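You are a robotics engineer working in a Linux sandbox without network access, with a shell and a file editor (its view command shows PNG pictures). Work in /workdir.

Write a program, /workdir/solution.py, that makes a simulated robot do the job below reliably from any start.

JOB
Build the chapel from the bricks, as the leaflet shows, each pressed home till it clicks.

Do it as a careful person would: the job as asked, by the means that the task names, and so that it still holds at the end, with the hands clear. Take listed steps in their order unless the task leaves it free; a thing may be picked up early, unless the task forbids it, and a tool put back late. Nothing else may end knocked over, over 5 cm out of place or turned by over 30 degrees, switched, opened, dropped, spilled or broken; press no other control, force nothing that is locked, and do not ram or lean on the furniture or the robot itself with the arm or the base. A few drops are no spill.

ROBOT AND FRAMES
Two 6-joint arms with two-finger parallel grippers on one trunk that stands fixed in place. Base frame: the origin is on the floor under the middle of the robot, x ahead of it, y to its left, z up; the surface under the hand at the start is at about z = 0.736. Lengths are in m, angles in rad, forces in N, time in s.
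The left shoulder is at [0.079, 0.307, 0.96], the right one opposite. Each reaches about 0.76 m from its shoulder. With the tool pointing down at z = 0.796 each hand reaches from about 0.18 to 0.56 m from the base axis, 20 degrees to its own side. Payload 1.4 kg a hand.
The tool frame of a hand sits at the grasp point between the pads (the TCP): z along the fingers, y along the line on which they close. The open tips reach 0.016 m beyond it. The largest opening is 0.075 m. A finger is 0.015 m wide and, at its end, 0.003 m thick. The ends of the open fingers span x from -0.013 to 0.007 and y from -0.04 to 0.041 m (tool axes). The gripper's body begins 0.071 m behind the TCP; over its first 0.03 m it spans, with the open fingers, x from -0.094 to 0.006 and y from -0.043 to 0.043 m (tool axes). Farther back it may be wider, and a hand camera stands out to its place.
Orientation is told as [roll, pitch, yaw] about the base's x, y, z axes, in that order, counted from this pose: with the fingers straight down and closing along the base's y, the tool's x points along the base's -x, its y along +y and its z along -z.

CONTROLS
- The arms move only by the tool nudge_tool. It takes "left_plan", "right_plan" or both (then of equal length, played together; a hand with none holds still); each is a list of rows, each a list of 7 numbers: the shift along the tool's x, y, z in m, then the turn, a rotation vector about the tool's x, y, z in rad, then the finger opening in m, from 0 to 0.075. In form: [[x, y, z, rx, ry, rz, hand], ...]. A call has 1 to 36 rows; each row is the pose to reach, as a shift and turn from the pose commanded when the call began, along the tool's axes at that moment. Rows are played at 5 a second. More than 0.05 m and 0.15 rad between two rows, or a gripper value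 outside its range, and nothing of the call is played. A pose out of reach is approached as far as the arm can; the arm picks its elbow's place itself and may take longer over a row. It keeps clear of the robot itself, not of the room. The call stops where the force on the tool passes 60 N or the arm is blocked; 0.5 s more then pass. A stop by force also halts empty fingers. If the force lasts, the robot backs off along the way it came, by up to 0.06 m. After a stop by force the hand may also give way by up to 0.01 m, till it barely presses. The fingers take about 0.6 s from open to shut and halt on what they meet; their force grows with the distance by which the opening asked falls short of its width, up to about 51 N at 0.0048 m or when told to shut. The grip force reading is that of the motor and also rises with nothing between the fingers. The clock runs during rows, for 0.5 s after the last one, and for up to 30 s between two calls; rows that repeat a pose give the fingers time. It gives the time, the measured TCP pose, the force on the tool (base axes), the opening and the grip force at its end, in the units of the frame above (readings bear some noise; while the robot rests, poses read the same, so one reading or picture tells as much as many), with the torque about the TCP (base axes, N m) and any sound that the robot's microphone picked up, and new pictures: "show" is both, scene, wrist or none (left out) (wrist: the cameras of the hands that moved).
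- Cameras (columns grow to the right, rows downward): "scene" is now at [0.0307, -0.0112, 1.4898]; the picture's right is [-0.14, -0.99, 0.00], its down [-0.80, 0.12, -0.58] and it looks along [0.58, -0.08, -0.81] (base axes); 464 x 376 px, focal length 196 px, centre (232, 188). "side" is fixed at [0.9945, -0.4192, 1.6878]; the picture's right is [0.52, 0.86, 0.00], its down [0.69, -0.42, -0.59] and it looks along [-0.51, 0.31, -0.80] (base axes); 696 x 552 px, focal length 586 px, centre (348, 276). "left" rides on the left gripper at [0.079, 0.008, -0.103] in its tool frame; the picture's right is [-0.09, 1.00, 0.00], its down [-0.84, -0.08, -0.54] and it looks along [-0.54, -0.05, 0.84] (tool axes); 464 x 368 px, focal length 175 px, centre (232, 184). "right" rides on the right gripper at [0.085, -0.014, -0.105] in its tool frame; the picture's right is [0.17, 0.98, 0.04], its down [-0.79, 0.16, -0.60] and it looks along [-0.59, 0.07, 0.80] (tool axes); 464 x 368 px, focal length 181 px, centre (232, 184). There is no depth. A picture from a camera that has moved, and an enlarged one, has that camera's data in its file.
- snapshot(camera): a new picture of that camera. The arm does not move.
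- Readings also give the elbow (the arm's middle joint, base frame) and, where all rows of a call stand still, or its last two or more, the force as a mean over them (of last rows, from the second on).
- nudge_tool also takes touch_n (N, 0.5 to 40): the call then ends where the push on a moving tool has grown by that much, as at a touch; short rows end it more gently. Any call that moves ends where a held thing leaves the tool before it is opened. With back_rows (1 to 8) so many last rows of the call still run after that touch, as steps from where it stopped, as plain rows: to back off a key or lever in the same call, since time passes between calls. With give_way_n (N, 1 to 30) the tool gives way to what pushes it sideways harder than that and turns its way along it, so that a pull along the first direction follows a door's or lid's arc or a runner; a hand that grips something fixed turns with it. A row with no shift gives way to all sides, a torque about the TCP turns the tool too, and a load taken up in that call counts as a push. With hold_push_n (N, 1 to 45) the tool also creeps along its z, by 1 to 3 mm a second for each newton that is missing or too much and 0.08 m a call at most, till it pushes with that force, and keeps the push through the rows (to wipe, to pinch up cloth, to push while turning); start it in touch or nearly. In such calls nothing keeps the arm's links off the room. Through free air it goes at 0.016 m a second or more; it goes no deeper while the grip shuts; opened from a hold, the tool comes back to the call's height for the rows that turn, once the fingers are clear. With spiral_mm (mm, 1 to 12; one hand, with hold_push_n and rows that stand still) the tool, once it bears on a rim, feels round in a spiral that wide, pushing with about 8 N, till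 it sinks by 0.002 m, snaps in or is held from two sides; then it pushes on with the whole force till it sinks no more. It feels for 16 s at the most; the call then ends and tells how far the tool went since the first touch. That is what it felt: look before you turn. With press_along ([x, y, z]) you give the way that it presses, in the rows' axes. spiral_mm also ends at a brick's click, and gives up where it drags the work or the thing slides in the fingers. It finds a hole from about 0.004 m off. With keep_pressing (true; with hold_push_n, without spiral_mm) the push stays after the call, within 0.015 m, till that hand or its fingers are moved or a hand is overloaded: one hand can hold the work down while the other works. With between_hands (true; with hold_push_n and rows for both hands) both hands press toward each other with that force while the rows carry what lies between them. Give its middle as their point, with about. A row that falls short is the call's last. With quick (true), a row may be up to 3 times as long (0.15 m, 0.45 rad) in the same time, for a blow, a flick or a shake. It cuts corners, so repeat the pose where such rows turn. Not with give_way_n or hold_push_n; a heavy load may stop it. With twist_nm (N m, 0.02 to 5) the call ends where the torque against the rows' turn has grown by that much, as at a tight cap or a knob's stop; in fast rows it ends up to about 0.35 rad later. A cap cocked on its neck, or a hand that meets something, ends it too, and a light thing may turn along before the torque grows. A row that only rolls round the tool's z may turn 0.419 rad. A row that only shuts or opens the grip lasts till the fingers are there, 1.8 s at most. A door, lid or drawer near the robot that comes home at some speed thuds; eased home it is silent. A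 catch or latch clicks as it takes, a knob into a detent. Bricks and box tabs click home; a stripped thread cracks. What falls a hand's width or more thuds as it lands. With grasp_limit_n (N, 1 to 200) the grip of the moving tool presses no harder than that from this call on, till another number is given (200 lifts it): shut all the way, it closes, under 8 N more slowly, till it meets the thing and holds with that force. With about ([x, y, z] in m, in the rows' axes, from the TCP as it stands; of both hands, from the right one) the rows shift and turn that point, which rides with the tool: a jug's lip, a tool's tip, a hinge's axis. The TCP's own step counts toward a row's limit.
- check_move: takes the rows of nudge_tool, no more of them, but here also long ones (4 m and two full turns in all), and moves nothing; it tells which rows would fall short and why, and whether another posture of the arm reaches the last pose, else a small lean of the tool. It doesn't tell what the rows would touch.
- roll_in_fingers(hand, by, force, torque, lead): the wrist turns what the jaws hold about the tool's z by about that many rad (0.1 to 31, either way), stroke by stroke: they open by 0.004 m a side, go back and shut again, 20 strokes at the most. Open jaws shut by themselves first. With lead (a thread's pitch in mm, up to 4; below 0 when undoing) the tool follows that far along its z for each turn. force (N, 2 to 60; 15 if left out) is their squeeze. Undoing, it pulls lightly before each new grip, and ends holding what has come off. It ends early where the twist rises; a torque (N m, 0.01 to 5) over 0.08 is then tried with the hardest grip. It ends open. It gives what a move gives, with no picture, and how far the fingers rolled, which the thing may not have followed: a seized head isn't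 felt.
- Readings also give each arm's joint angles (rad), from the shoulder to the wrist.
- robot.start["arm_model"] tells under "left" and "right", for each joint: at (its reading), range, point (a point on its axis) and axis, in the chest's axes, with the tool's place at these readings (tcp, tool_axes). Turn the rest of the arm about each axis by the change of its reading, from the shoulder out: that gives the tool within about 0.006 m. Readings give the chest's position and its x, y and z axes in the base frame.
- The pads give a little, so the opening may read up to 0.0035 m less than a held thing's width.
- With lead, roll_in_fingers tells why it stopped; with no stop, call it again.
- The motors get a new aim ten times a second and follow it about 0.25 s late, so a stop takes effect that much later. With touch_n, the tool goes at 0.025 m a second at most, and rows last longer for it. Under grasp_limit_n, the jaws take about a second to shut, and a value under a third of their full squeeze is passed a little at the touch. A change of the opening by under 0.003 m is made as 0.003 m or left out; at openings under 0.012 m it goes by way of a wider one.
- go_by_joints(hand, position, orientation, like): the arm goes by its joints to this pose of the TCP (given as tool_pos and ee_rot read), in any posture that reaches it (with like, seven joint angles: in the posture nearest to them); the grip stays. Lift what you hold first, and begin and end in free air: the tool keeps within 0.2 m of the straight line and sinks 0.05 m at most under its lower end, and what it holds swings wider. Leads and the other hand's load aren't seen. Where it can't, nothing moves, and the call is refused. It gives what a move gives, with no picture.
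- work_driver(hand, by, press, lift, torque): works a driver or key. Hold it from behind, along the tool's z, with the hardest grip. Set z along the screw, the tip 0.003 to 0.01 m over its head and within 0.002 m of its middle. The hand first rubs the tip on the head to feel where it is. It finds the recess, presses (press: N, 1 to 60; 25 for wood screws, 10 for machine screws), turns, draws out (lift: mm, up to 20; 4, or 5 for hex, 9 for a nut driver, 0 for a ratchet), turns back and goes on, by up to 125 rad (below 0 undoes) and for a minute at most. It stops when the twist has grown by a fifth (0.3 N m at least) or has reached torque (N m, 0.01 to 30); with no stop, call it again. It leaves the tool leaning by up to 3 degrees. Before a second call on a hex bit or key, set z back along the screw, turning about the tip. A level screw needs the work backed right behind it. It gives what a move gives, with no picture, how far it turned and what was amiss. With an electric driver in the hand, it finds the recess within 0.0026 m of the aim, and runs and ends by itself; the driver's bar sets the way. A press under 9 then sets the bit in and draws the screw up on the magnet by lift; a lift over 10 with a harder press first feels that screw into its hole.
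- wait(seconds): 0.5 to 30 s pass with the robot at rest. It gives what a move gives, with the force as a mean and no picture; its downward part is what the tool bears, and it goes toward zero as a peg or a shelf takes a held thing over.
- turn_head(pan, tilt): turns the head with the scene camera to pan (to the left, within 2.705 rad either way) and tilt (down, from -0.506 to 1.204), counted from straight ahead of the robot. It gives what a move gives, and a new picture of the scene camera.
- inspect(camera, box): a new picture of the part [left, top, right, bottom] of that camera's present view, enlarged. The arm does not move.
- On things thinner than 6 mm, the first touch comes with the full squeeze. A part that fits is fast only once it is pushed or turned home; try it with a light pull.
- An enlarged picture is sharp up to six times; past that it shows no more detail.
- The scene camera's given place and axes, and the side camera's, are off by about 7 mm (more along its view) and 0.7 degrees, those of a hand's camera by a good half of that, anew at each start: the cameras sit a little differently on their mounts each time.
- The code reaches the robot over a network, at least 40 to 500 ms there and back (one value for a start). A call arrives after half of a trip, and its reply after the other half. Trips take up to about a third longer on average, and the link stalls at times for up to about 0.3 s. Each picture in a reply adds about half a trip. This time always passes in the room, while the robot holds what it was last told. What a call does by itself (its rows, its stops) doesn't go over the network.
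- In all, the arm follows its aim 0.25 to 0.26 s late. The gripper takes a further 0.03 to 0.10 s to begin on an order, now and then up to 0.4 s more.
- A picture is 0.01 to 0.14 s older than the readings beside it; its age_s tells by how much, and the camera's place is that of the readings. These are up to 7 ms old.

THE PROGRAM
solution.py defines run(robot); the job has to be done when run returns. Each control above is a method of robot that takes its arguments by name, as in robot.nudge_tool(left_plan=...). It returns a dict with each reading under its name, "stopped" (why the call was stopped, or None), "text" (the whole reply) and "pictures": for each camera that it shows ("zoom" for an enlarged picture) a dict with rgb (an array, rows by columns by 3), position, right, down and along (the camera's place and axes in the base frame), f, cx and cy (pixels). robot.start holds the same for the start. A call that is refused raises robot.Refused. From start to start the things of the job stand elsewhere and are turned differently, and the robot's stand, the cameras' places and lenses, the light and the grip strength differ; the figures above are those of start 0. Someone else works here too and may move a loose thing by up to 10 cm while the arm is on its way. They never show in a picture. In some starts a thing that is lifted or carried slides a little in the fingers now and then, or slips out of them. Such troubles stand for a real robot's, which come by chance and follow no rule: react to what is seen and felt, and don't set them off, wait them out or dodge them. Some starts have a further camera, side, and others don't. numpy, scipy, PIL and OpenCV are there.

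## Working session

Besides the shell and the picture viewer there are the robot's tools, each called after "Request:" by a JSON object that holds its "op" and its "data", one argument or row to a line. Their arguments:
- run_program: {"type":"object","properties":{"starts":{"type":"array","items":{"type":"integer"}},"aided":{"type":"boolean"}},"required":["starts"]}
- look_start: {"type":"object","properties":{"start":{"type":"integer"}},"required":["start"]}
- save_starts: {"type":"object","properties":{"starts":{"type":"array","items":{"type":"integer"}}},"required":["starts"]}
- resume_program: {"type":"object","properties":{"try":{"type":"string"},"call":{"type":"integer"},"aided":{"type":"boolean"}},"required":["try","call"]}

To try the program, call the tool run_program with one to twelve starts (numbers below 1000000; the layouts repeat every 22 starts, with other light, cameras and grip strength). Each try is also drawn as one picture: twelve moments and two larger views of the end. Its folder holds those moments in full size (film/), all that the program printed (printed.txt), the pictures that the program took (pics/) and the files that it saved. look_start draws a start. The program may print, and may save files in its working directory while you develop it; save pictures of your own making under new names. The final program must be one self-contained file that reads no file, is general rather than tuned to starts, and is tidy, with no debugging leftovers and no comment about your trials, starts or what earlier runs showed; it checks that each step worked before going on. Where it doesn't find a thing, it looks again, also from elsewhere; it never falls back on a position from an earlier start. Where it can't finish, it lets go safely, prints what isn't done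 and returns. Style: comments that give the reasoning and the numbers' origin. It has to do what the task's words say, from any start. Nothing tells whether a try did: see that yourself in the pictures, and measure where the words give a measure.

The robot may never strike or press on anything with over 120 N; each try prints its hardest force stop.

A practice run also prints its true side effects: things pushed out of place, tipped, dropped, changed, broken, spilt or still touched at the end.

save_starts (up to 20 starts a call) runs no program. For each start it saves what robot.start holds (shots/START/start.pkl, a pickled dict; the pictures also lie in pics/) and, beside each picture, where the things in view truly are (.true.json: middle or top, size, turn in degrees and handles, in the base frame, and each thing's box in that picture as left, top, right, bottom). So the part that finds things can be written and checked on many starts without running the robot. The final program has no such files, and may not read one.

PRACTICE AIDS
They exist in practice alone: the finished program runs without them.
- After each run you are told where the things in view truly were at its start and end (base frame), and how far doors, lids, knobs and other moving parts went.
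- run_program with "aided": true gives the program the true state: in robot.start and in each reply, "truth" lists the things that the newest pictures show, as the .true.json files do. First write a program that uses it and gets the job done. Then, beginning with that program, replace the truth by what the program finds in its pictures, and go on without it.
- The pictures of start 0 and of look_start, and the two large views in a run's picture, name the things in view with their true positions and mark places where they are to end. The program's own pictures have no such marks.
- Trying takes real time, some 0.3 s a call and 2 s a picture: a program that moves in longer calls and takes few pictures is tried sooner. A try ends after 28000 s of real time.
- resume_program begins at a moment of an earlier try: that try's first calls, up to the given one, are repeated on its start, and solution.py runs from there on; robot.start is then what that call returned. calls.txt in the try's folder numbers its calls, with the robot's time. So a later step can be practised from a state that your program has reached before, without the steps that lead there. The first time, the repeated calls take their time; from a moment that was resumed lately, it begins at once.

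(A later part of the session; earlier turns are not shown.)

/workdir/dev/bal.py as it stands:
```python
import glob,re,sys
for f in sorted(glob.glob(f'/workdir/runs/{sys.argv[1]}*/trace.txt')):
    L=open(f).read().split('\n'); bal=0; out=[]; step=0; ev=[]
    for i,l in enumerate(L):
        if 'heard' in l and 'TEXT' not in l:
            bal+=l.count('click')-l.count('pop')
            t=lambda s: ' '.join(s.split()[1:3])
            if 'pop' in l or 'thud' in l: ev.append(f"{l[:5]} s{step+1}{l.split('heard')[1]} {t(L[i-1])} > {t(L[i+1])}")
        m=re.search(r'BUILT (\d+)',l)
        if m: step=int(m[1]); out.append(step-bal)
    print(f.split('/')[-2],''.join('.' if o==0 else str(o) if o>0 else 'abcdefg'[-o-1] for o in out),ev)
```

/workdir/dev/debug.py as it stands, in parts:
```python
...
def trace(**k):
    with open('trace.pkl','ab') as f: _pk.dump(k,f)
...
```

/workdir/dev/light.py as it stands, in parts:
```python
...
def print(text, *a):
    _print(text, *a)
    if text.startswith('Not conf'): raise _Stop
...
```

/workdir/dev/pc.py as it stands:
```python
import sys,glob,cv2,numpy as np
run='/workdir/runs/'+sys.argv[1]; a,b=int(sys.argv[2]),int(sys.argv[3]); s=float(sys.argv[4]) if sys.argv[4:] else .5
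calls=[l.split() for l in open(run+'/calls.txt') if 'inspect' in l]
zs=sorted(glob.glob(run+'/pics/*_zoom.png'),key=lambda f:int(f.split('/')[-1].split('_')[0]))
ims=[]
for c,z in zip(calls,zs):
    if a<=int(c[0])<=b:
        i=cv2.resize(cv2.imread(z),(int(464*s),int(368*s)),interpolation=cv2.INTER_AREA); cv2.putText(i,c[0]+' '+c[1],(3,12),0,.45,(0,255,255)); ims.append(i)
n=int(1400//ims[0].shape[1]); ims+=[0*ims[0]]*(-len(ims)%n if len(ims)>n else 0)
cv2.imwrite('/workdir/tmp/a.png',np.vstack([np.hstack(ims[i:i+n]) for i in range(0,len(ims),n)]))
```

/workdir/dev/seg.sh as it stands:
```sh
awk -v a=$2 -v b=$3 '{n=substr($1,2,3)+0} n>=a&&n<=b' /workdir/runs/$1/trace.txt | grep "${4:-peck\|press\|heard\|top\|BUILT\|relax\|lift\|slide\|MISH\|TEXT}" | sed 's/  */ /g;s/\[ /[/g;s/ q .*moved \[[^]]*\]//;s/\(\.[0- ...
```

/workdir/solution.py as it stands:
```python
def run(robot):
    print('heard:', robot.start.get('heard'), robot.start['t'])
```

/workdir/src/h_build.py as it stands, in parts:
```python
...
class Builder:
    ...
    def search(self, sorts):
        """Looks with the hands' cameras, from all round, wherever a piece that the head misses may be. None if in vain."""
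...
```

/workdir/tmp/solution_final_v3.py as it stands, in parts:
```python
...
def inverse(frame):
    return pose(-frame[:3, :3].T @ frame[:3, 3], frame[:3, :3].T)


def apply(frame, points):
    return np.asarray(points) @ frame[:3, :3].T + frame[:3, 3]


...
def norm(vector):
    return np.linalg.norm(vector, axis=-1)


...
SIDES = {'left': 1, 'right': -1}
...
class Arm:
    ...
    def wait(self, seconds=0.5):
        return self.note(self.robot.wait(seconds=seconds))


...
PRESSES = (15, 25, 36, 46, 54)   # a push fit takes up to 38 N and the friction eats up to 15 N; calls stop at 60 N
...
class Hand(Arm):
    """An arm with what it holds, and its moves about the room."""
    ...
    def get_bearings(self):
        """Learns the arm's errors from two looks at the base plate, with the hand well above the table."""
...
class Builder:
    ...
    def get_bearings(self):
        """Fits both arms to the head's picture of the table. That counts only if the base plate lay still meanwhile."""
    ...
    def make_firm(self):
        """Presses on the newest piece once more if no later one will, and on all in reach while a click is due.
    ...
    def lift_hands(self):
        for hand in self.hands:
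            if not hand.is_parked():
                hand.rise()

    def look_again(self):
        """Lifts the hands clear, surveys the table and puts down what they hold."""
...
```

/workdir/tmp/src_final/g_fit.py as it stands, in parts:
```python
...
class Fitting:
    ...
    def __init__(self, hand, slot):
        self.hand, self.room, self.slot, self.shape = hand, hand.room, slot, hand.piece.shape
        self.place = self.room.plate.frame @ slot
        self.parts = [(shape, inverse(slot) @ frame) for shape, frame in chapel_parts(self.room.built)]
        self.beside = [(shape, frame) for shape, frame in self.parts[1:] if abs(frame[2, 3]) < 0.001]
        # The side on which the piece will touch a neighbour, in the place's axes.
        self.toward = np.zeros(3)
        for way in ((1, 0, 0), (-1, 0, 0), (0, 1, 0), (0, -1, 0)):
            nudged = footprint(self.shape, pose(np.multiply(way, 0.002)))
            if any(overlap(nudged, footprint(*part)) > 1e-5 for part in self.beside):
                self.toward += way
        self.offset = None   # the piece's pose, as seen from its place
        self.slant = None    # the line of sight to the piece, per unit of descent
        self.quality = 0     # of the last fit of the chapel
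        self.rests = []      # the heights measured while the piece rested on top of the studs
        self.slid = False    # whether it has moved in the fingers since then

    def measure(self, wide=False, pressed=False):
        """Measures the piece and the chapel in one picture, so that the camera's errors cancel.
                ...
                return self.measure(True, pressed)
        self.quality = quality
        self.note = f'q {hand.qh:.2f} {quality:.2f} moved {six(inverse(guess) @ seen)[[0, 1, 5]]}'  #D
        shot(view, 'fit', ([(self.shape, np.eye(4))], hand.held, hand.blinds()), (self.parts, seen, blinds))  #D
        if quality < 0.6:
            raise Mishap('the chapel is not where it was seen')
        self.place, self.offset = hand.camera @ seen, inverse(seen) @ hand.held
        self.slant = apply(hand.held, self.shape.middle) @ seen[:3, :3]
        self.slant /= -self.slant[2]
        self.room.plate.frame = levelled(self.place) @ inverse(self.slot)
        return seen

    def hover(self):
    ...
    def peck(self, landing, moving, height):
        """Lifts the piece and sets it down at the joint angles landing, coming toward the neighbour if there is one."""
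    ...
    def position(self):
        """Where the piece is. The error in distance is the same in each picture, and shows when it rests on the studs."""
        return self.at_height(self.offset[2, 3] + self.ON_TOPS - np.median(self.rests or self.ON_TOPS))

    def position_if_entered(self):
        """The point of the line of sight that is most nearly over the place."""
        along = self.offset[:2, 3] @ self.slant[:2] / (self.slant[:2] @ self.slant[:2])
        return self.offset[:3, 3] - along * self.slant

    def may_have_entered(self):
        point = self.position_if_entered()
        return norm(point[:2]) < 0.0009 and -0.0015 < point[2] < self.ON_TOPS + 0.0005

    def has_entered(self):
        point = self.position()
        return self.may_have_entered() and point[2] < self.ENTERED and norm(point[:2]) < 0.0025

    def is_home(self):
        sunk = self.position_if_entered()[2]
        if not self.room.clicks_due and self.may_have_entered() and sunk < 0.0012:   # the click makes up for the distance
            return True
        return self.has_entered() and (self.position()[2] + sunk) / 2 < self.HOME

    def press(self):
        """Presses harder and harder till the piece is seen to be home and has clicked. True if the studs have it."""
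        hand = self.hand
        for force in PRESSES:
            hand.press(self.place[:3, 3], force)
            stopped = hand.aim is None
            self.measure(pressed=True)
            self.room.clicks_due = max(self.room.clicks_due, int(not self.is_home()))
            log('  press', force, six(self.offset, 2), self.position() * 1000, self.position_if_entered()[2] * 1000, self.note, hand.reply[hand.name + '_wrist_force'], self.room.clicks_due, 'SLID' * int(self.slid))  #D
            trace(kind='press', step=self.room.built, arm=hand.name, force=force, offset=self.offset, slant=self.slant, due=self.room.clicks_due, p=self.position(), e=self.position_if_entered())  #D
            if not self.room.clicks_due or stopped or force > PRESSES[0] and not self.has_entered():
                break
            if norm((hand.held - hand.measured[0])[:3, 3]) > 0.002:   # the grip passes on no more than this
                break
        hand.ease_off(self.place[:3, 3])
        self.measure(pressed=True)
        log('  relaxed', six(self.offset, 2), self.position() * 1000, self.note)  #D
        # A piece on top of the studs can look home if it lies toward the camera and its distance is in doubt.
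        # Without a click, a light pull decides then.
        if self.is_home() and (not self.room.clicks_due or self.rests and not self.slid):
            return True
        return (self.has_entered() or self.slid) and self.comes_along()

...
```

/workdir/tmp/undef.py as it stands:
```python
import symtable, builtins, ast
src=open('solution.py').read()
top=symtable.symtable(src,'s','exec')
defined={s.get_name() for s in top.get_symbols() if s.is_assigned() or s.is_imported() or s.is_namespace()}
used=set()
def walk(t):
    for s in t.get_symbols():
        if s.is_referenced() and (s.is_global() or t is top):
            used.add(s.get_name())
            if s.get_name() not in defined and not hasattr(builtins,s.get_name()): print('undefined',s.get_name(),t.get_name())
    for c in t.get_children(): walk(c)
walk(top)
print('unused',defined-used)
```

```bash
cd /workdir && sed -n 1170,1330p tmp/solution_final_v3.py; python3 dev/pc.py 057_start111 529 600 0.5
```

```text
        if self.aim is None:
            with suppress(self.robot.Refused):
                self.jump(self.joints)
        self.aim = self.joints if self.aim is None else self.aim
        return self.aim

    def play(self, path, opening=None):
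        """Commands a path of joint angles, one row each or more where a step is too long for a row."""
        if opening is not None:
            self.opening = float(np.clip(opening, 0, WIDEST))
        steps = [(self.present_aim(), chain(self.side, self.aim)[0])]
        for joints in np.clip(path, JOINT_LOW, JOINT_HIGH):
            start, count = steps[-1][0], 1
            while True:
                between = [start + (joints - start) * (k + 1) / count for k in range(count)]
                frames = [steps[-1][1]] + [chain(self.side, angles)[0] for angles in between]
                moves = [inverse(a) @ b for a, b in zip(frames, frames[1:])]
                excess = max(max(norm(move[:3, 3]) / 0.047, norm(turn_of(move)) / 0.13) for move in moves)
                if excess <= 1:
                    break
                count = max(count + 1, int(count * excess))
            steps += zip(between, frames[1:])
        while len(steps) > 1:
            rows, back = [], inverse(steps[0][1])
            for _, frame in steps[1:37]:
                turn = turn_of(back @ frame)
                if norm(turn) > 1.6:   # beyond this, rotation vectors differ by more than the turns between them
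                    break
                rows.append([*(back @ frame)[:3, 3].tolist(), *turn.tolist(), self.opening])
            steps = steps[len(rows):]
            self.note(self.robot.nudge_tool(**{self.name + '_plan': rows}))
            self.aim = steps[0][0]
            if self.reply['stopped'] or 'out of reach' in self.reply['text']:
                self.aim = None
                break
        return self.reply

    def lag(self, way):
        return way * np.where(way > 0, self.lags[1], self.lags[-1])

    def descent(self, landing, back, ways=1, moving=True):
        """Aims that lift the tool and bring it down to the joint angles landing from the offset back.

        Each joint ends by running steadily one way, so it trails its aim by the same angle each time, which
        is added to the aims. That repeats to within a millimetre, where small corrections in place would
        stick and jump. The sideways joints take their run-up first, in the directions ways; those that
        are not in moving keep their aims in the middle of their play, so friction holds them.
        Also returns each joint's run.
        """
        drop = (landing - self.joints_near(shifted(self.tool_at(landing), back))) * self.LIFTING
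        across = ways * self.RUN_UP * (moving & ~self.LIFTING)
        drop_lag, across_lag = self.lag(np.sign(drop)), self.lag(np.sign(across))
        raised = landing - drop + self.lag(-np.sign(drop))
        aims = [np.where(self.LIFTING, raised, self.joints)] * 2
        if across.any():
            aims += [raised - across + self.lag(-np.sign(across))] * 2
            aims += [raised - across * share + across_lag for share in (0.6, 0.3)]
        aims += [landing - drop * share + drop_lag - across * rest + across_lag
                 for share, rest in ((1, 0.1), (0.75, 0), (0.5, 0), (0.25, 0))]
        return aims, drop + across

    def ease_onto(self, tool):
        """Comes down to a pose in free air, and learns the lags from where the joints stop."""
        landing = self.joints_near(tool)
        aims, run = self.descent(landing, UP * 0.016)
        way = np.sign(run)
        self.play(aims + [landing - run * self.LIFTING * share + self.lag(way) for share in (0.1, 0, 0)])
        if self.aim is not None:
            trailing = (self.aim - self.joints) * way
            for sign, lags in self.lags.items():
                # A joint that is far off its usual lag has been held up by something else than friction.
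                telling = (run * sign > 0.01) & (np.abs(trailing / self.USUAL_LAGS[sign] - 1) < 0.6)
                lags += 0.3 * (trailing - lags) * telling

    def sink(self, by):
        """Goes on down after ease_onto. No joint turns round, so the lags stay as they are."""
        drop = (self.joints_near(shifted(self.tool, -UP * by)) - self.joints) * self.LIFTING
        self.play([self.aim + drop * share for share in (0.3, 0.6, 0.85, 1, 1)])

    def follow(self, path, opening=None, pace=1.0):
        """Runs straight, in joint angles, to each point of path, with every running joint's aim leading by its lag.

        The row that takes up the slack before each leg also keeps the trailing arm from cutting the corner.
        pace is the most that a joint turns in a row.
        """
        aims, start = [], self.joints
        for end in path:
            lead = self.lag(np.sign(end - start) * (np.abs(end - start) > 0.003))
            if lead.any():
                aims += list(np.linspace(start, end, 2 + int(np.abs(end - start).max() / pace)) + lead)
                start = end
        return self.play(aims + aims[-1:] * 2 or [start], opening)

    def glide(self, tool, opening=None):
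        """Goes gently and straight to a pose nearby."""
        return self.follow([self.joints_near(tool)], opening, 0.05)

    def pushing(self, force, point, joints):
        """How far the joints' aims have to lead for the hand to push with force at a point in the room."""
        axes = chain(self.side, joints + self.error[:6])[1]
        return jacobian(axes, point - self.error[6:])[:3].T @ force / self.STIFFNESS

    def grip(self, opening):
        self.play([self.present_aim()] * 3, opening)

    def wait(self, seconds=0.5):
        return self.note(self.robot.wait(seconds=seconds))


# ---------------------------------------------------------------- keeping clear of things

# Plans are made in the head camera's picture of the room, raised or lowered till the table is this high.
# How each arm truly stands to that picture, its height included, it learns from its own camera.
TABLE = 0.74
# As an obstacle, what a piece lies on is set 12 mm low, for the fingertips have to come right down to it.
TABLE_BOX = pose((0.5, 0, TABLE - 0.112)), (1, 1, 0.1)


class Boxes:
    """Obstacles, each given as the pose of its middle and its half sizes."""

    def __init__(self, boxes):
        backs = np.array([inverse(frame)[:3] for frame, _ in boxes])
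        self.turns, self.shifts = backs[:, :, :3].transpose(0, 2, 1), backs[:, None, :, 3]
        self.halves = np.array([half for _, half in boxes])[:, None]

    def gap(self, balls):
        """The narrowest gap to any of the balls, which are rows of middle and radius."""
        beyond = np.abs(balls[:, :3] @ self.turns + self.shifts) - self.halves
        return (norm(np.maximum(beyond, 0)) + np.minimum(beyond.max(axis=2), 0) - balls[:, 3]).min()


def box_of(shape, frame, wider=0):
    return frame @ pose(UP * shape.top / 2), (*shape.half + wider, shape.top / 2)


def carried(frame, balls):
    return np.column_stack([apply(frame, balls[:, :3]), balls[:, 3]])


def underside(shape):
    """Points all over a shape's underside, as balls of no size."""
    x, y = (np.linspace(-half, half, int(half / 0.008) + 2) for half in shape.half)
    return np.array([(u, v, 0, 0) for u in x for v in y])


# The beam that carries the arms, and the arms' feet, as far out as check_move keeps the hand from them.
ROBOT_BODY = Boxes([(pose((0, 0, 0.75)), (0.156, 0.46, 0.105))]
                   + [(pose((SHOULDER[0], side * SHOULDER[1], 0.9)), (0.05, 0.05, 0.1)) for side in (-1, 1)])
# Balls that cover a finger (y counted from its pad) and the gripper's body; in tool axes, in mm.
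FINGER_BALLS = np.array([(2, 1.5, 13, 4), (1, 3, 1, 5), (-11, 2, 1, 5), (0, 4, -13, 6), (-18, 3, -13, 6),
                         (-3, 8, -30, 10), (-26, 6, -30, 10), (-8, 13, -52, 14), (-38, 11, -52, 14),
                         (-74, 10, -64, 16)]) / 1000
GRIPPER_BALLS = np.array([(-72, -22, -86, 24), (-72, 22, -86, 24), (-16, -22, -86, 24), (-16, 22, -86, 24),
                          (-44, 0, -115, 36), (-44, 0, -165, 42), (20, 0, -130, 12), (55, 0, -125, 12)]) / 1000


def hand_balls(arm, opening):
    """The fingers, the gripper and its camera, whose housing lies 2 cm behind the lens; in tool axes."""
    finger = FINGER_BALLS + (0, opening / 2, 0, 0)
    return np.vstack([finger, finger * (1, -1, 1, 1), GRIPPER_BALLS, (*apply(arm.mount, (0, 0, -0.02)), 0.019)])
```

View /workdir/tmp/a.png

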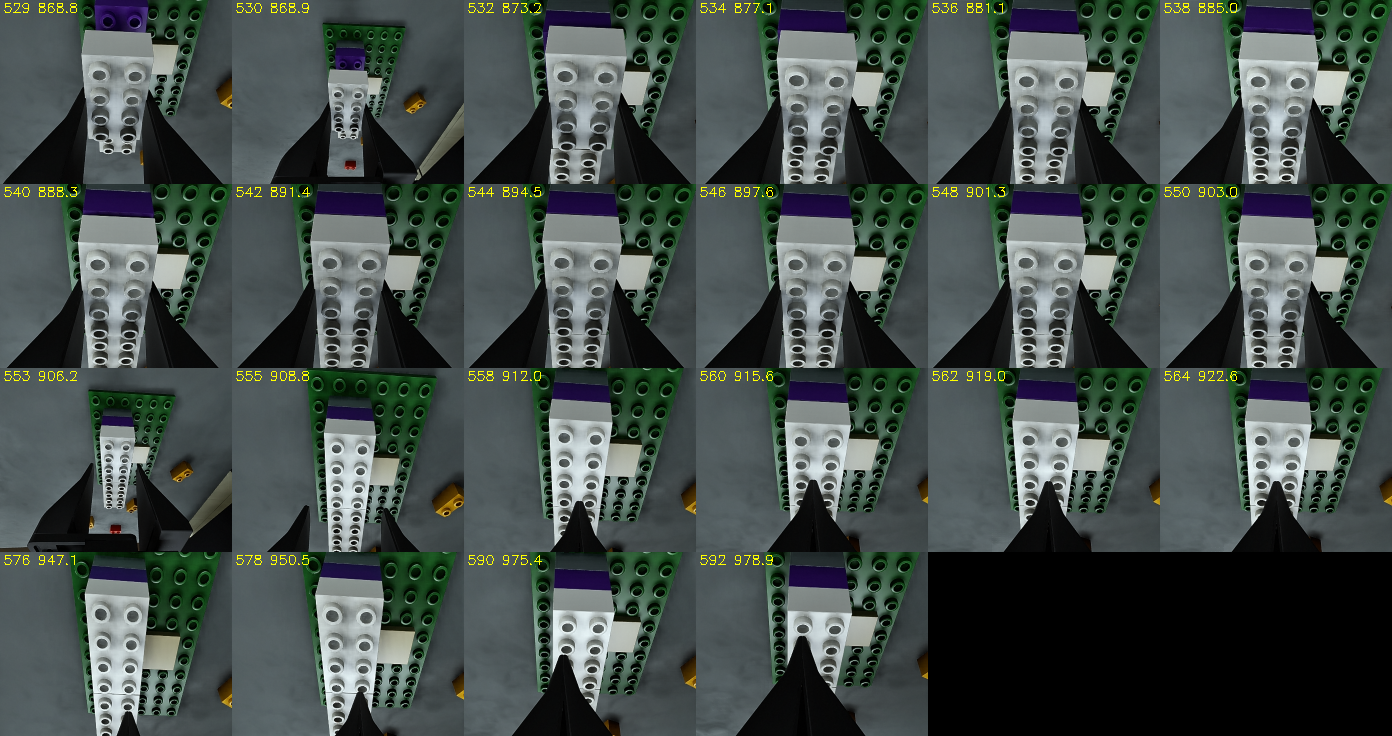

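```bash
cd /workdir && sed -n 1160,1176p tmp/solution_final_v3.py; cat > dev/exp11.py <<'E'


class _Tap:
    n = 0
    tag = ''
    def __init__(s, r): s._r = r; s.start = r.start; s.Refused = r.Refused
    def __getattr__(s, name):
        f = getattr(s._r, name)
        def g(**k):
            _Tap.n += 1
            r = f(**k)
            if r.get('heard'): print(_Tap.n, _Tap.tag, 'heard', r['heard'])
            return r
        return g
_press = Hand.press
def _p(self, point, force):
    _Tap.tag = f'press {np.round(apply(inverse(self.room.plate.frame), point) * 1000)} {force}'
    _press(self, point, force)
Hand.press = _p
def run(robot):
    robot = _Tap(robot); s = robot.start
    name = min(SIDES, key=lambda n: s[n + '_tool_pos'][2])
    print(name, s['stopped'], s[name + '_wrist_force'], s[name + '_width'])
    _Tap.tag = 'wait'; robot.wait(seconds=0.5)
    _Tap.tag = 'ease'; robot.nudge_tool(**{name + '_plan': [[0, 0, -z, 0, 0, 0, 0] for z in (0, .004, .008, .01)]})
    _Tap.tag = 'open'; robot.nudge_tool(**{name + '_plan': [[0, 0, 0, 0, 0, 0, .046]] * 4})
    _Tap.tag = 'rise'; r = robot.nudge_tool(**{name + '_plan': [[0, 0, -z, 0, 0, 0, .046] for z in (.02, .05, .08)]})
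    robot.start = dict(s); robot.start.update(r); robot.start['heard'] = None
    robot.start['pictures'] = {n: robot.snapshot(camera=n)['pictures'][n] for n in SIDES}
    b = Builder(robot); room = b.room; room.built = 9
    for h in b.hands: h.opening = float(h.width) * (h.width > .005)
    b.look_again(); b.get_bearings(); room.clicks_due = 5
    b.make_firm(); print('due', room.built)
    b.lift_hands()
E
cat tmp/solution_final_v3.py dev/exp11.py > solution.py
```

```text
    # ------------------------------------------------------------ moving

    def jump(self, joints):
        """Commands an absolute pose, after which the aim is known again."""
        tool = chain(self.side, joints)[0]
        angles = Rotation.from_matrix(tool[:3, :3] @ FINGERS_DOWN).as_euler('xyz')
        self.note(self.robot.go_by_joints(hand=self.name, position=tool[:3, 3].tolist(), orientation=angles.tolist()))
        self.aim = None if self.reply['stopped'] else np.array(joints, float)

    def present_aim(self):
        if self.aim is None:
            with suppress(self.robot.Refused):
                self.jump(self.joints)
        self.aim = self.joints if self.aim is None else self.aim
        return self.aim

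    def play(self, path, opening=None):
```

Request:
{"op": "resume_program", "data": {
  "try": "057_start111",
  "call": 547
}}

```text
start 111: the program ran to its end; ended at 1242 s after 207 calls; force stops 0; side effects: none; picture: runs/069_start111/film.png
truly, at the start (base frame, m): green base plate middle [0.509, -0.04, 0.743], turned -104.0 degrees; beige two-by-two building tile middle [0.457, -0.374, 0.741], turned -55.0 degrees; brown two-by-two brick middle [0.611, -0.481, 0.749], turned 97.0 degrees; grey two-by-three brick middle [0.338, -0.128, 0.749], turned -117.0 degrees; grey two-by-three brick middle [0.251, -0.317, 0.749], turned -172.0 degrees; blue two-by-three brick middle [0.643, 0.113, 0.749], turned -90.0 degrees; brown two-by-two brick middle [0.481, 0.151, 0.749], turned 5.0 degrees; purple two-by-three brick middle [0.552, 0.201, 0.749], turned 122.0 degrees; white two-by-four brick middle [0.677, -0.405, 0.749], turned 94.0 degrees; white two-by-four brick middle [0.449, -0.567, 0.749], turned 66.0 degrees; red two-by-three sloped brick middle [0.704, 0.239, 0.749], turned 92.0 degrees; white two-by-two brick middle [0.512, -0.195, 0.749], turned 151.0 degrees; red two-by-three sloped brick middle [0.371, 0.248, 0.749], turned -67.0 degrees; light blue two-by-two brick middle [0.372, -0.447, 0.749], turned -129.0 degrees; red two-by-two building plate middle [0.345, -0.22, 0.743], turned 52.0 degrees; yellow one-by-two brick middle [0.426, 0.252, 0.749], turned 92.0 degrees
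truly, at the end (base frame, m): green base plate middle [0.333, 0.005, 0.743], turned -97.0 degrees; beige two-by-two building tile middle [0.317, 0.007, 0.747], turned 83.0 degrees; brown two-by-two brick middle [0.348, 0.003, 0.775], turned 173.0 degrees; grey two-by-three brick middle [0.353, 0.043, 0.756], turned -97.0 degrees; grey two-by-three brick middle [0.344, -0.036, 0.756], turned 83.0 degrees; blue two-by-three brick middle [0.353, 0.043, 0.775], turned -97.0 degrees; brown two-by-two brick middle [0.348, 0.003, 0.756], turned -97.0 degrees; purple two-by-three brick middle [0.344, -0.036, 0.775], turned 83.0 degrees; white two-by-four brick middle [0.352, 0.035, 0.794], turned -97.0 degrees; white two-by-four brick middle [0.345, -0.028, 0.794], turned -97.0 degrees; red two-by-three sloped brick middle [0.461, 0.405, 0.749], turned 104.0 degrees; white two-by-two brick middle [0.512, -0.195, 0.749], turned 151.0 degrees; red two-by-three sloped brick middle [0.359, 0.322, 0.749], turned 84.0 degrees; light blue two-by-two brick middle [0.372, -0.447, 0.749], turned -129.0 degrees; red two-by-two building plate middle [0.345, -0.22, 0.743], turned 52.0 degrees; yellow one-by-two brick middle [0.426, 0.252, 0.749], turned 92.0 degrees
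right None [-2.3, -1.9, 16.9] 0.0304
69 press [30. 14. 68.] 25 heard click
Not confirmed: a click is still missing after piece 9 of 18.
due 9
```

```bash
cd /workdir && cat runs/0*/trace.txt 2>/dev/null | grep "heard" | grep -v TEXT | sed 's/.*heard//' | sort | uniq -c | sort -rn | head -20; cat > solution.py <<'E'
def run(robot):
    print('heard:', robot.start.get('heard'), robot.start['t'])
E
```

```text
    670  'click'
     22  'thud'
     13  'pop'
      5  'pop, click'
      3  'click, click'
      1 '))
      1  'thud, thud, thud, thud'
      1  'pop, pop, pop, pop, pop, pop'
      1  'pop, pop'
      1  'click, pop'
```

Request:
{"op": "resume_program", "data": {
  "try": "057_start111",
  "call": 546
}}

```text
start 111: the program ran to its end; ended at 898 s after 0 calls; force stops 0; side effects: chapel is still touched; picture: runs/070_start111/film.png
truly, at the start (base frame, m): green base plate middle [0.509, -0.04, 0.743], turned -104.0 degrees; beige two-by-two building tile middle [0.457, -0.374, 0.741], turned -55.0 degrees; brown two-by-two brick middle [0.611, -0.481, 0.749], turned 97.0 degrees; grey two-by-three brick middle [0.338, -0.128, 0.749], turned -117.0 degrees; grey two-by-three brick middle [0.251, -0.317, 0.749], turned -172.0 degrees; blue two-by-three brick middle [0.643, 0.113, 0.749], turned -90.0 degrees; brown two-by-two brick middle [0.481, 0.151, 0.749], turned 5.0 degrees; purple two-by-three brick middle [0.552, 0.201, 0.749], turned 122.0 degrees; white two-by-four brick middle [0.677, -0.405, 0.749], turned 94.0 degrees; white two-by-four brick middle [0.449, -0.567, 0.749], turned 66.0 degrees; red two-by-three sloped brick middle [0.704, 0.239, 0.749], turned 92.0 degrees; white two-by-two brick middle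 [0.512, -0.195, 0.749], turned 151.0 degrees; red two-by-three sloped brick middle [0.371, 0.248, 0.749], turned -67.0 degrees; light blue two-by-two brick middle [0.372, -0.447, 0.749], turned -129.0 degrees; red two-by-two building plate middle [0.345, -0.22, 0.743], turned 52.0 degrees; yellow one-by-two brick middle [0.426, 0.252, 0.749], turned 92.0 degrees
truly, at the end (base frame, m): green base plate middle [0.341, 0.01, 0.743], turned -92.0 degrees; beige two-by-two building tile middle [0.325, 0.01, 0.747], turned 88.0 degrees; brown two-by-two brick middle [0.357, 0.009, 0.775], turned 178.0 degrees; grey two-by-three brick middle [0.359, 0.049, 0.756], turned -92.0 degrees; grey two-by-three brick middle [0.356, -0.031, 0.756], turned 88.0 degrees; blue two-by-three brick middle [0.359, 0.049, 0.775], turned -92.0 degrees; brown two-by-two brick middle [0.357, 0.009, 0.756], turned -92.0 degrees; purple two-by-three brick middle [0.356, -0.031, 0.775], turned 88.0 degrees; white two-by-four brick middle [0.358, 0.041, 0.794], turned -92.0 degrees; white two-by-four brick middle [0.356, -0.022, 0.795], turned -92.0 degrees; red two-by-three sloped brick middle [0.461, 0.405, 0.749], turned 104.0 degrees; white two-by-two brick middle [0.512, -0.195, 0.749], turned 151.0 degrees; red two-by-three sloped brick middle [0.359, 0.322, 0.749], turned 84.0 degrees; light blue two-by-two brick middle [0.372, -0.447, 0.749], turned -129.0 degrees; red two-by-two building plate middle [0.345, -0.22, 0.743], turned 52.0 degrees; yellow one-by-two brick middle [0.426, 0.252, 0.749], turned 92.0 degrees
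heard: None 897.6
```

```bash
cd /workdir && python3 dev/bal.py 0 | grep -v "\[\]" | grep pop | cut -c1-420 | tail -24; python3 dev/bal.py 0 | grep -v pop | awk '$2 ~ /[0-9a-g]$/ {print $1,$2}' | tail
```

```text
028_start16 .............1.... ["[352] s18 'pop, click' peck 5 > peck 6"]
028_start17 ............ ["[230] s13 'pop, pop' opened 46.30 > opened 45.50", "[324] s13 'thud' TEXT nudge_tool > MISHAP the"]
028_start29 ............... ["[287] s15 'pop' press 15 > relaxed [-1.64", "[483] s16 'thud' TEXT nudge_tool > trouble the"]
028_start5 .....1111111111111 ["[111] s4 'pop' slide back > lift test"]
035_start53 .............1... ["[453] s17 'thud' INJECT 16 > trouble the", "[510] s18 'thud, thud, thud, thud' INJECT 17 > trouble the", "[523] s18 'pop, pop, pop, pop, pop, pop' set down > SLID 0.34"]
036_start66 .................. ["[240] s13 'pop' lift test > lift test", "[337] s18 'pop' lift test > peck 4"]
036_start67 .................. ["[097] s3 'pop' relaxed [ > lift test"]
036_start69 ............111111 ["[142] s5 'pop' lift test > lift test", "[275] s13 'pop' lift test > peck 7"]
036_start70 .................. ["[355] s17 'pop, click' lift test > lift test"]
042_start68 ...11............. ["[099] s4 'pop, click' peck 3 > press 15"]
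042_start76 .......1.......... ["[214] s8 'pop' peck 2 > press 15"]
047_start98 .................. ["[223] s11 'pop' miss 0.17 > top 15", "[231] s12 'pop' peck 1 > peck 2"]
056_start102 .................. ["[313] s9 'click, pop' press 46 > press 54", "[346] s11 'pop' top 15 > firm 0", "[502] s14 'pop, click' peck 14 > peck 15", "[506] s14 'pop' peck 18 > peck 19"]
056_start103 .................. ["[466] s17 'pop, click' TEXT nudge_tool > top 36"]
056_start106 .................. ["[477] s16 'pop' lift test > lift test"]
023_start36 12345678910111213141516
023_start8 123456789101112131415161718
028_start11 ...111111123333344
034_start15 .........1111
034_start32 ........1111
035_start57 .11111111111111111
043_start83 ..............1111
047_start99 ...........1111111
051_start98 10
054_start90 9
```

```bash
cd /workdir && grep -n "#D" src/g_*.py src/f_*.py | grep -i "press\|top\|relax" | cut -c1-220; bash dev/seg.sh 056_start102 305 325 | head -30; python3 - <<'E'
import glob,re,collections
C=collections.Counter(); P=collections.Counter(); N=collections.Counter()
for f in sorted(glob.glob('/workdir/runs/0[3-5]*/trace.txt')):
    if int(f.split('/')[-2][:3])<36: continue
    L=open(f).read().split('\n')
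    for i,l in enumerate(L):
        m=re.match(r'\[\d+\]\s+(press|top) (\d+)',l)
        if m:
            k=(m[1],int(m[2])); N[k]+=1
            j=i-1
            while 'heard' in L[j] or 'TEXT' in L[j] or 'SLID' in L[j]:
                if 'heard' in L[j] and 'TEXT' not in L[j]: C[k]+=L[j].count('click'); P[k]+=L[j].count('pop')
                j-=1
for k in sorted(N): print(k,N[k],'clicks',C[k],'pops',P[k])
E
```

```text
src/g_fit.py:149:            log('  press', force, six(self.offset, 2), self.position() * 1000, self.position_if_entered()[2] * 1000, self.note, hand.reply[hand.name + '_wrist_force'], self.room.clicks_due, 'SLID' * int(
src/g_fit.py:150:            trace(kind='press', step=self.room.built, arm=hand.name, force=force, offset=self.offset, slant=self.slant, due=self.room.clicks_due, p=self.position(), e=self.position_if_entered())  #D
src/g_fit.py:157:        log('  relaxed', six(self.offset, 2), self.position() * 1000, self.note)  #D
src/f_hand.py:275:            log('  top', force, self.reply[self.name + '_wrist_force'], self.room.clicks_due, apply(inverse(piece.frame) @ self.tool, TIP) * 1000); shot(self.look(apply(self.tool, TIP), .05), 'top')  #D
[305] peck 1 1234 [-1.4 1.0 4.5 0.4 0.1 -0.1] [-1.3 1.0 4.6] 
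[306] peck 2 1234 [0.2 -1.1 4.4 0.4 0.1 0.1] [0.3 -1.1 4.5 ] 
[307] peck 3 1234 [-0.5 1.6 4.7 0.7 -0.0 -0.1] [-0.5 1.6 4.7] 
[308] peck 4 1234 [0.1 -0.8 4.3 0.5 0.1 0.1] [0.1 -0.8 4.3] 
[309] peck 5 1234 [-0.1 -0.0 3.4 0.6 0.0 0.2] [-0.1 -0.0 3.4] 
[310] press 15 [-0.1 -0.0 3.3 0.6 -0. 0.2] [-0.1 -0.0 3.3] 3.5 [-1.4, 1.6, 12.6] 1 
[311] press 25 [-0.1 -0.0 3.0 0.6 0. 0.2] [-0.1 -0.0 3.0] 3.2 [-0.9, 0.0, 16.9] 1 
[312] press 36 [-0.0 -0.0 0.3 0.8 -0.1 0.2] [-0.0 -0.0 0.3] 0.4 [-3.9, 2.1, 12.7] 1 
[313] press 46 [-0.1 -0.0 0.2 0.8 -0.2 0.2] [-0.1 -0.0 0.3] 0.4 [-2.6, 0.2, 17.0] 1 
[313] heard 'click, pop'
[314] press 54 [-0.1 -0.0 0.2 0.8 -0.2 0.2] [-0.1 -0.0 0.3 ] 0.4 [-2.8, 1.2, 15.5] 1 
[315] relaxed [-0.1 -0.0 0.3 0.8 -0.2 0.2] [-0.1 -0.0 0.3]
[316] lift test [-0.2 -0.3 1.3 -0. 0.1 0. ] 8.6
[319] heard 'click'
[319] top 15 [-2.5, 0.2, 13.3] 0 [-1.2 -1.3 19.2 ]
[320] BUILT 9 white 2x4 brick t 1361.0 due 0
[325] peck 0 123456 [-2.7 4.5 4.6 0.6 -0.1 -0.2] [-2.7 4.6 4.6 ] 

('press', 15) 595 clicks 113 pops 2
('press', 24) 77 clicks 26 pops 0
('press', 25) 263 clicks 74 pops 0
('press', 34) 32 clicks 5 pops 0
('press', 36) 112 clicks 36 pops 0
('press', 44) 26 clicks 4 pops 0
('press', 46) 73 clicks 22 pops 0
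('press', 52) 22 clicks 7 pops 0
('press', 54) 51 clicks 15 pops 1
('top', 8) 31 clicks 4 pops 0
('top', 15) 365 clicks 10 pops 1
('top', 20) 7 clicks 4 pops 0
('top', 25) 295 clicks 2 pops 0
('top', 32) 4 clicks 1 pops 0
('top', 36) 290 clicks 2 pops 1
('top', 43) 4 clicks 1 pops 0
('top', 46) 286 clicks 0 pops 0
('top', 52) 3 clicks 0 pops 0
('top', 54) 284 clicks 1 pops 0
```

```bash
cd /workdir && cat > tmp/drop.py <<'E'
import glob,re,collections,numpy as np
seqs=[]
num=lambda s:[float(x) for x in s.split()]
for f in sorted(glob.glob('/workdir/runs/0[3-5]*/trace.txt')):
    run=f.split('/')[-2]
    if int(run[:3])<41: continue
    step=0; cur=None; heard=''; peck=None
    for l in open(f).read().split('\n'):
        if 'heard' in l and 'TEXT' not in l: heard+=l.split('heard')[1].strip(" '")[:12]; continue
        m=re.search(r'BUILT (\d+)',l)
        if m: step=int(m[1]); cur=None; continue
        m=re.match(r'\[\d+\]\s+peck \d+ \S+ \[([^]]*)\]',l)
        if m: peck=num(m[1]); 
        if m and cur: cur['end']='peck'
        if m: cur=None; heard=''; continue
        m=re.match(r'\[\d+\]\s+press (\d+) \[([^]]*)\] \[([^]]*)\] (\S+)',l)
        if m and peck:
            if cur is None: cur=dict(run=run,step=step+1,p=[],top=[],end='ok'); seqs.append(cur)
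            cur['p'].append((int(m[1]),peck[2]-num(m[2])[2],num(m[3])[2],float(m[4]),heard,'SLID' in l)); heard=''
        m=re.match(r'\[\d+\]\s+top (\d+)',l)
        if m and cur: cur['top'].append((int(m[1]),heard)); heard=''
print(len(seqs))
d=[p[1] for s in seqs for p in s['p'] if 'click' in p[4]]
print('drop at click',len(d),np.percentile(d,[0,2,5,25,50,75,95,100]).round(1))
print('sunk at click',np.percentile([p[3] for s in seqs for p in s['p'] if 'click' in p[4]],[0,2,5,25,50,75,95,98,100]).round(1))
print('max drop of failed',np.sort([max(p[1] for p in s['p']) for s in seqs if s['end']=='peck'])[-8:].round(1))
n=0
for s in seqs:
    k=[i for i,p in enumerate(s['p']) if p[1]>2 and (p[2]+p[3])/2<1.9]
    if k and 'click' not in s['p'][k[0]][4]:
        n+=1; print(s['run'][9:],s['step'],' '.join('%d:%.1f/%.1f%s%s'%(p[0],p[1],p[3],p[4],'S'*p[5]) for p in s['p'][k[0]:]),'|',[t for t in s['top'] if t[1]][:2])
print(n)
E
python3 tmp/drop.py
```

```text
367
drop at click 341 [-0.   3.5  4.   4.2  4.3  4.5  4.8  6.2]
sunk at click [-0.9 -0.6 -0.3  0.1  0.3  0.6  1.   1.2  2.6]
max drop of failed [-8.5  0.3  0.6  0.7  1.1  1.3  1.5]
68 3 15:4.3/0.5 25:4.4/0.4 36:4.4/0.4 46:4.5/0.2click | []
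68 5 15:4.2/0.8 25:4.1/0.9 36:4.3/0.8 46:4.2/0.8click | []
68 6 15:4.1/0.7 25:4.2/0.7click | []
68 9 15:4.2/0.1 25:4.3/0.0 36:4.3/-0.0 46:4.6/-0.3 54:4.7/-0.5click | []
71 4 25:3.1/-0.1 36:3.1/0.1 46:3.2/0.0 54:3.2/-0.0click | []
71 6 15:4.5/0.7 25:4.4/0.7 36:4.5/0.6 46:4.7/0.5 54:5.2/-0.1click | []
71 12 25:3.8/0.4 36:3.8/0.4click | []
71 15 15:4.2/1.1 25:4.2/1.0 36:4.8/0.8click | []
71 16 15:3.5/1.0 25:3.5/0.9 36:3.9/0.8 46:3.7/0.8click | []
74 1 15:4.1/0.2 25:4.0/0.2 36:4.1/0.1 46:4.5/-0.0click | []
74 7 25:4.3/0.3 36:4.6/0.0click | []
74 12 25:2.6/0.4 36:2.8/0.3 46:2.7/0.3 54:2.8/0.3 | [(15, 'click')]
74 13 15:4.4/0.4 25:4.4/0.4click | []
75 1 15:3.9/0.3 25:4.0/0.3 36:4.1/0.2click | []
75 5 25:4.0/0.5 36:4.1/0.5 46:4.2/0.4click | []
75 7 15:3.5/1.4 25:4.3/0.6 36:4.3/0.6 46:4.4/0.5 54:4.6/0.3click | []
75 10 15:4.3/0.6 25:4.4/0.5click | []
75 16 15:4.2/1.3 25:4.4/1.1 36:4.4/1.1click | []
76 6 15:4.4/0.7 25:4.4/0.6 36:4.5/0.6 46:4.7/0.3click | []
76 13 15:4.2/0.5 25:4.2/0.4click | []
78 6 15:4.2/0.7 25:4.2/0.7click | []
78 10 15:4.1/0.6 25:4.0/0.6 36:4.1/0.5 46:4.1/0.6 54:4.2/0.4click | []
78 11 25:4.3/0.1 36:4.3/0.1 46:4.3/0.0 54:4.4/-0.0click | []
78 12 25:3.9/0.6 36:4.0/0.5 46:3.9/0.6 54:4.1/0.5 | [(15, 'click')]
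79 2 15:4.2/0.4 25:4.3/0.4 36:4.3/0.3click | []
79 3 15:4.1/0.5 25:4.1/0.5 36:4.2/0.4 46:4.3/0.3click | []
79 6 15:4.4/0.4 25:4.5/0.4 36:4.5/0.3click | []
79 11 15:4.4/0.5 25:4.4/0.4 36:4.5/0.3click | []
80 2 15:3.3/0.9 25:3.5/0.7 36:3.5/0.7 46:3.6/0.7 54:3.5/0.8 | [(25, 'click')]
80 5 15:4.1/0.8 25:4.2/0.8 36:4.2/0.7 46:4.2/0.7 54:4.2/0.7 | [(15, 'click')]
80 6 15:4.1/0.8 25:4.2/0.7 36:4.2/0.7 46:4.3/0.6 54:4.4/0.5 | [(15, 'click')]
80 14 15:4.5/0.4 25:4.5/0.3 36:4.6/0.3click | []
80 17 25:4.3/1.2 36:4.3/1.2 46:4.2/1.3 54:4.2/1.4 | [(15, 'click')]
80 18 15:4.3/1.4 25:4.3/1.4click | []
81 4 15:4.3/0.4 25:4.4/0.3click | []
81 7 15:4.4/0.3 25:4.4/0.3click | []
81 12 15:4.5/0.6 25:4.5/0.6 36:4.5/0.6 46:4.7/0.5 54:4.9/0.1click | []
82 2 15:4.1/0.8 25:4.2/0.8 36:4.5/0.3click | []
82 3 15:4.5/0.2 25:4.4/0.2 36:4.5/0.2click | []
82 7 15:4.2/0.8 25:4.3/0.8 36:4.5/0.6click | []
82 8 15:2.4/0.3 25:2.3/0.3 36:2.5/0.1 46:3.1/-0.8click | []
82 11 15:4.8/0.4 25:4.5/0.9 36:4.9/0.3 46:4.9/0.3 54:4.9/0.5click | []
82 13 15:4.2/0.6 25:4.2/0.6 36:4.3/0.5 46:4.3/0.5click | []
83 2 15:4.4/0.4 25:4.3/0.4 36:4.5/0.2click | []
83 6 15:4.2/1.1 25:4.6/0.9click | []
83 15 25:4.2/0.9 36:4.2/0.9 46:4.1/1.1 54:4.1/1.0 | []
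98 4 25:4.4/0.1 36:4.4/0.1 46:4.5/0.0click | []
98 6 25:4.4/0.6 36:4.4/0.6 46:4.5/0.5 54:4.5/0.5click | []
98 12 25:4.3/-0.3 36:4.4/-0.4 46:4.4/-0.4 54:4.5/-0.5click | []
98 13 15:4.2/0.4 25:4.2/0.3 36:4.4/0.3 46:4.4/0.3 54:4.4/0.3click | []
98 17 15:4.3/0.8 25:4.3/0.8 36:4.4/0.7 46:4.2/1.0click | []
99 8 25:4.1/0.1 36:4.2/0.0 46:4.2/-0.0 54:4.3/-0.2click | []
99 10 15:4.3/0.4 25:4.3/0.4 36:4.4/0.3 46:4.5/0.1click | []
99 12 25:4.3/0.4 36:4.4/0.4 46:4.4/0.4 54:4.5/0.2 | []
99 13 15:2.4/0.5 25:2.3/0.5 36:2.5/0.4 46:2.7/0.2 54:2.9/-0.1click | []
102 3 15:3.9/0.6 25:4.0/0.6 36:4.0/0.7click | []
102 4 25:4.4/0.5 36:4.5/0.5 46:4.5/0.5click | []
102 6 25:4.4/0.5 36:4.5/0.4 46:4.5/0.3click | []
102 7 25:4.5/0.5 36:4.5/0.6click | []
102 9 36:4.1/0.4 46:4.2/0.4 54:4.2/0.4click, pop | [(15, 'click')]
102 17 15:4.3/1.4 25:4.4/1.4 36:4.4/1.3 46:4.5/1.2click | []
102 18 15:4.6/0.6 25:4.5/1.0 36:4.4/1.1click | []
103 4 15:4.3/0.4 25:4.3/0.4 36:4.5/0.1click | []
103 5 15:4.3/0.5 25:4.4/0.4 36:4.4/0.4click | []
103 7 15:4.3/0.4 25:4.4/0.3click | []
103 14 15:4.2/0.2 25:4.2/0.2 36:4.3/0.1 46:4.6/-0.1click | []
103 18 15:4.1/1.4 25:4.0/1.4click | []
104 2 15:4.2/0.5 25:4.4/0.3 36:4.7/0.1click | []
104 3 15:4.2/0.3 25:4.3/0.2click | []
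104 4 15:4.4/0.2 25:4.7/-0.1click | []
104 7 15:4.4/0.3 25:4.5/0.2click | []
104 11 15:4.1/1.1 25:4.2/1.1 36:4.2/1.0 46:4.4/0.7click | []
104 13 15:4.2/0.5 25:4.3/0.4 36:4.4/0.4click | []
104 15 15:4.1/-0.1 25:4.1/-0.0click | []
105 15 15:4.5/0.3 25:4.6/0.1 36:4.4/0.7 46:5.0/0.5click | []
105 17 15:4.1/0.7 25:4.1/0.6 36:4.2/0.6 46:4.9/-0.4click | []
106 3 15:4.2/0.3 25:4.2/0.3 36:4.3/0.3 46:4.5/-0.0click | []
106 5 15:4.1/0.8 25:4.3/0.7 36:4.4/0.7click | []
106 7 15:4.6/0.5 25:4.6/0.5 36:4.8/0.5click | []
106 8 15:4.3/0.5 25:4.3/0.5click | []
106 12 15:4.0/0.1 25:4.2/0.1click | []
106 14 15:3.6/0.1 25:3.8/-0.1 36:4.0/-0.2click | []
99 7 25:4.1/0.2 36:4.1/0.3click | []
99 8 25:4.2/0.0 36:4.2/-0.0 46:4.3/-0.1 54:4.4/-0.3 | [(15, 'click')]
99 10 15:4.4/0.7 25:4.4/0.7click | []
99 12 25:4.1/0.6 36:4.1/0.7 46:4.1/0.6 54:4.2/0.6 | [(36, 'click')]
99 13 15:4.0/0.6 25:3.9/0.5 36:4.0/0.4 46:4.3/0.0click | []
87
```

```bash
cd /workdir && cp src/g_fit.py tmp/g_fit_v3.txt && python3 - <<'E'
p='/workdir/src/g_fit.py'; s=open(p).read()
def sub(a,b):
    global s
    assert s.count(a)==1,(a,s.count(a)); s=s.replace(a,b)
sub("""        self.slid = False    # whether it has moved in the fingers since then
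""","""        self.slid = False    # whether it has moved in the fingers since then
        self.unpressed = 0   # the height that was last measured before pressing
""")
sub("""        self.slant /= -self.slant[2]
""","""        self.slant /= -self.slant[2]
        if not pressed:
            self.unpressed = self.offset[2, 3]
""")
sub("""    def has_entered(self):
        point = self.position()
        return self.may_have_entered() and point[2] < self.ENTERED and norm(point[:2]) < 0.0025
""","""    def has_dropped(self):
        \"\"\"Whether pressing has sunk the piece by most of the 4.3 mm. The error in distance cancels in that difference.\"\"\"
        low = self.may_have_entered() and self.position_if_entered()[2] < 0.0028
        return low and self.unpressed - self.offset[2, 3] > 0.003

    def has_entered(self):
        point = self.position()
        return self.has_dropped() or self.may_have_entered() and point[2] < self.ENTERED and norm(point[:2]) < 0.0025
""")
sub("""        return self.has_entered() and (self.position()[2] + sunk) / 2 < self.HOME
""","""        return self.has_dropped() or self.has_entered() and (self.position()[2] + sunk) / 2 < self.HOME
""")
sub("""            if norm((hand.held - hand.measured[0])[:3, 3]) > 0.002:   # the grip passes on no more than this
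                break
""","""            if norm((hand.held - hand.measured[0])[:3, 3]) > 0.002:   # the grip passes on no more than this
                break
            # A piece that is down but silent is held askew. Forcing it would prise others loose; the fingertips finish it.
            if force >= PRESSES[2] and self.has_dropped():
                break
""")
open(p,'w').write(s)
E
python3 dev/make.py final && diff tmp/solution_final_v3.py solution.py; awk 'length>125' solution.py | wc -l; python3 tmp/undef.py; cp solution.py tmp/solution_final_v4.py; md5sum solution.py
```

```text
2643 lines
2105a2106
>         self.unpressed = 0   # the height that was last measured before pressing
2132a2134,2135
>         if not pressed:
>             self.unpressed = self.offset[2, 3]
2196a2200,2204
>     def has_dropped(self):
>         """Whether pressing has sunk the piece by most of the 4.3 mm. The error in distance cancels in that difference."""
>         low = self.may_have_entered() and self.position_if_entered()[2] < 0.0028
>         return low and self.unpressed - self.offset[2, 3] > 0.003
> 
2199c2207
<         return self.may_have_entered() and point[2] < self.ENTERED and norm(point[:2]) < 0.0025
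---
>         return self.has_dropped() or self.may_have_entered() and point[2] < self.ENTERED and norm(point[:2]) < 0.0025
2205c2213
<         return self.has_entered() and (self.position()[2] + sunk) / 2 < self.HOME
---
>         return self.has_dropped() or self.has_entered() and (self.position()[2] + sunk) / 2 < self.HOME
2217a2226,2228
>                 break
>             # A piece that is down but silent is held askew. Forcing it would prise others loose; the fingertips finish it.
>             if force >= PRESSES[2] and self.has_dropped():
3
unused {'run', 'FINGER_BODY'}
a5769bac3a18b41da6e78a982fca3664  solution.py
```

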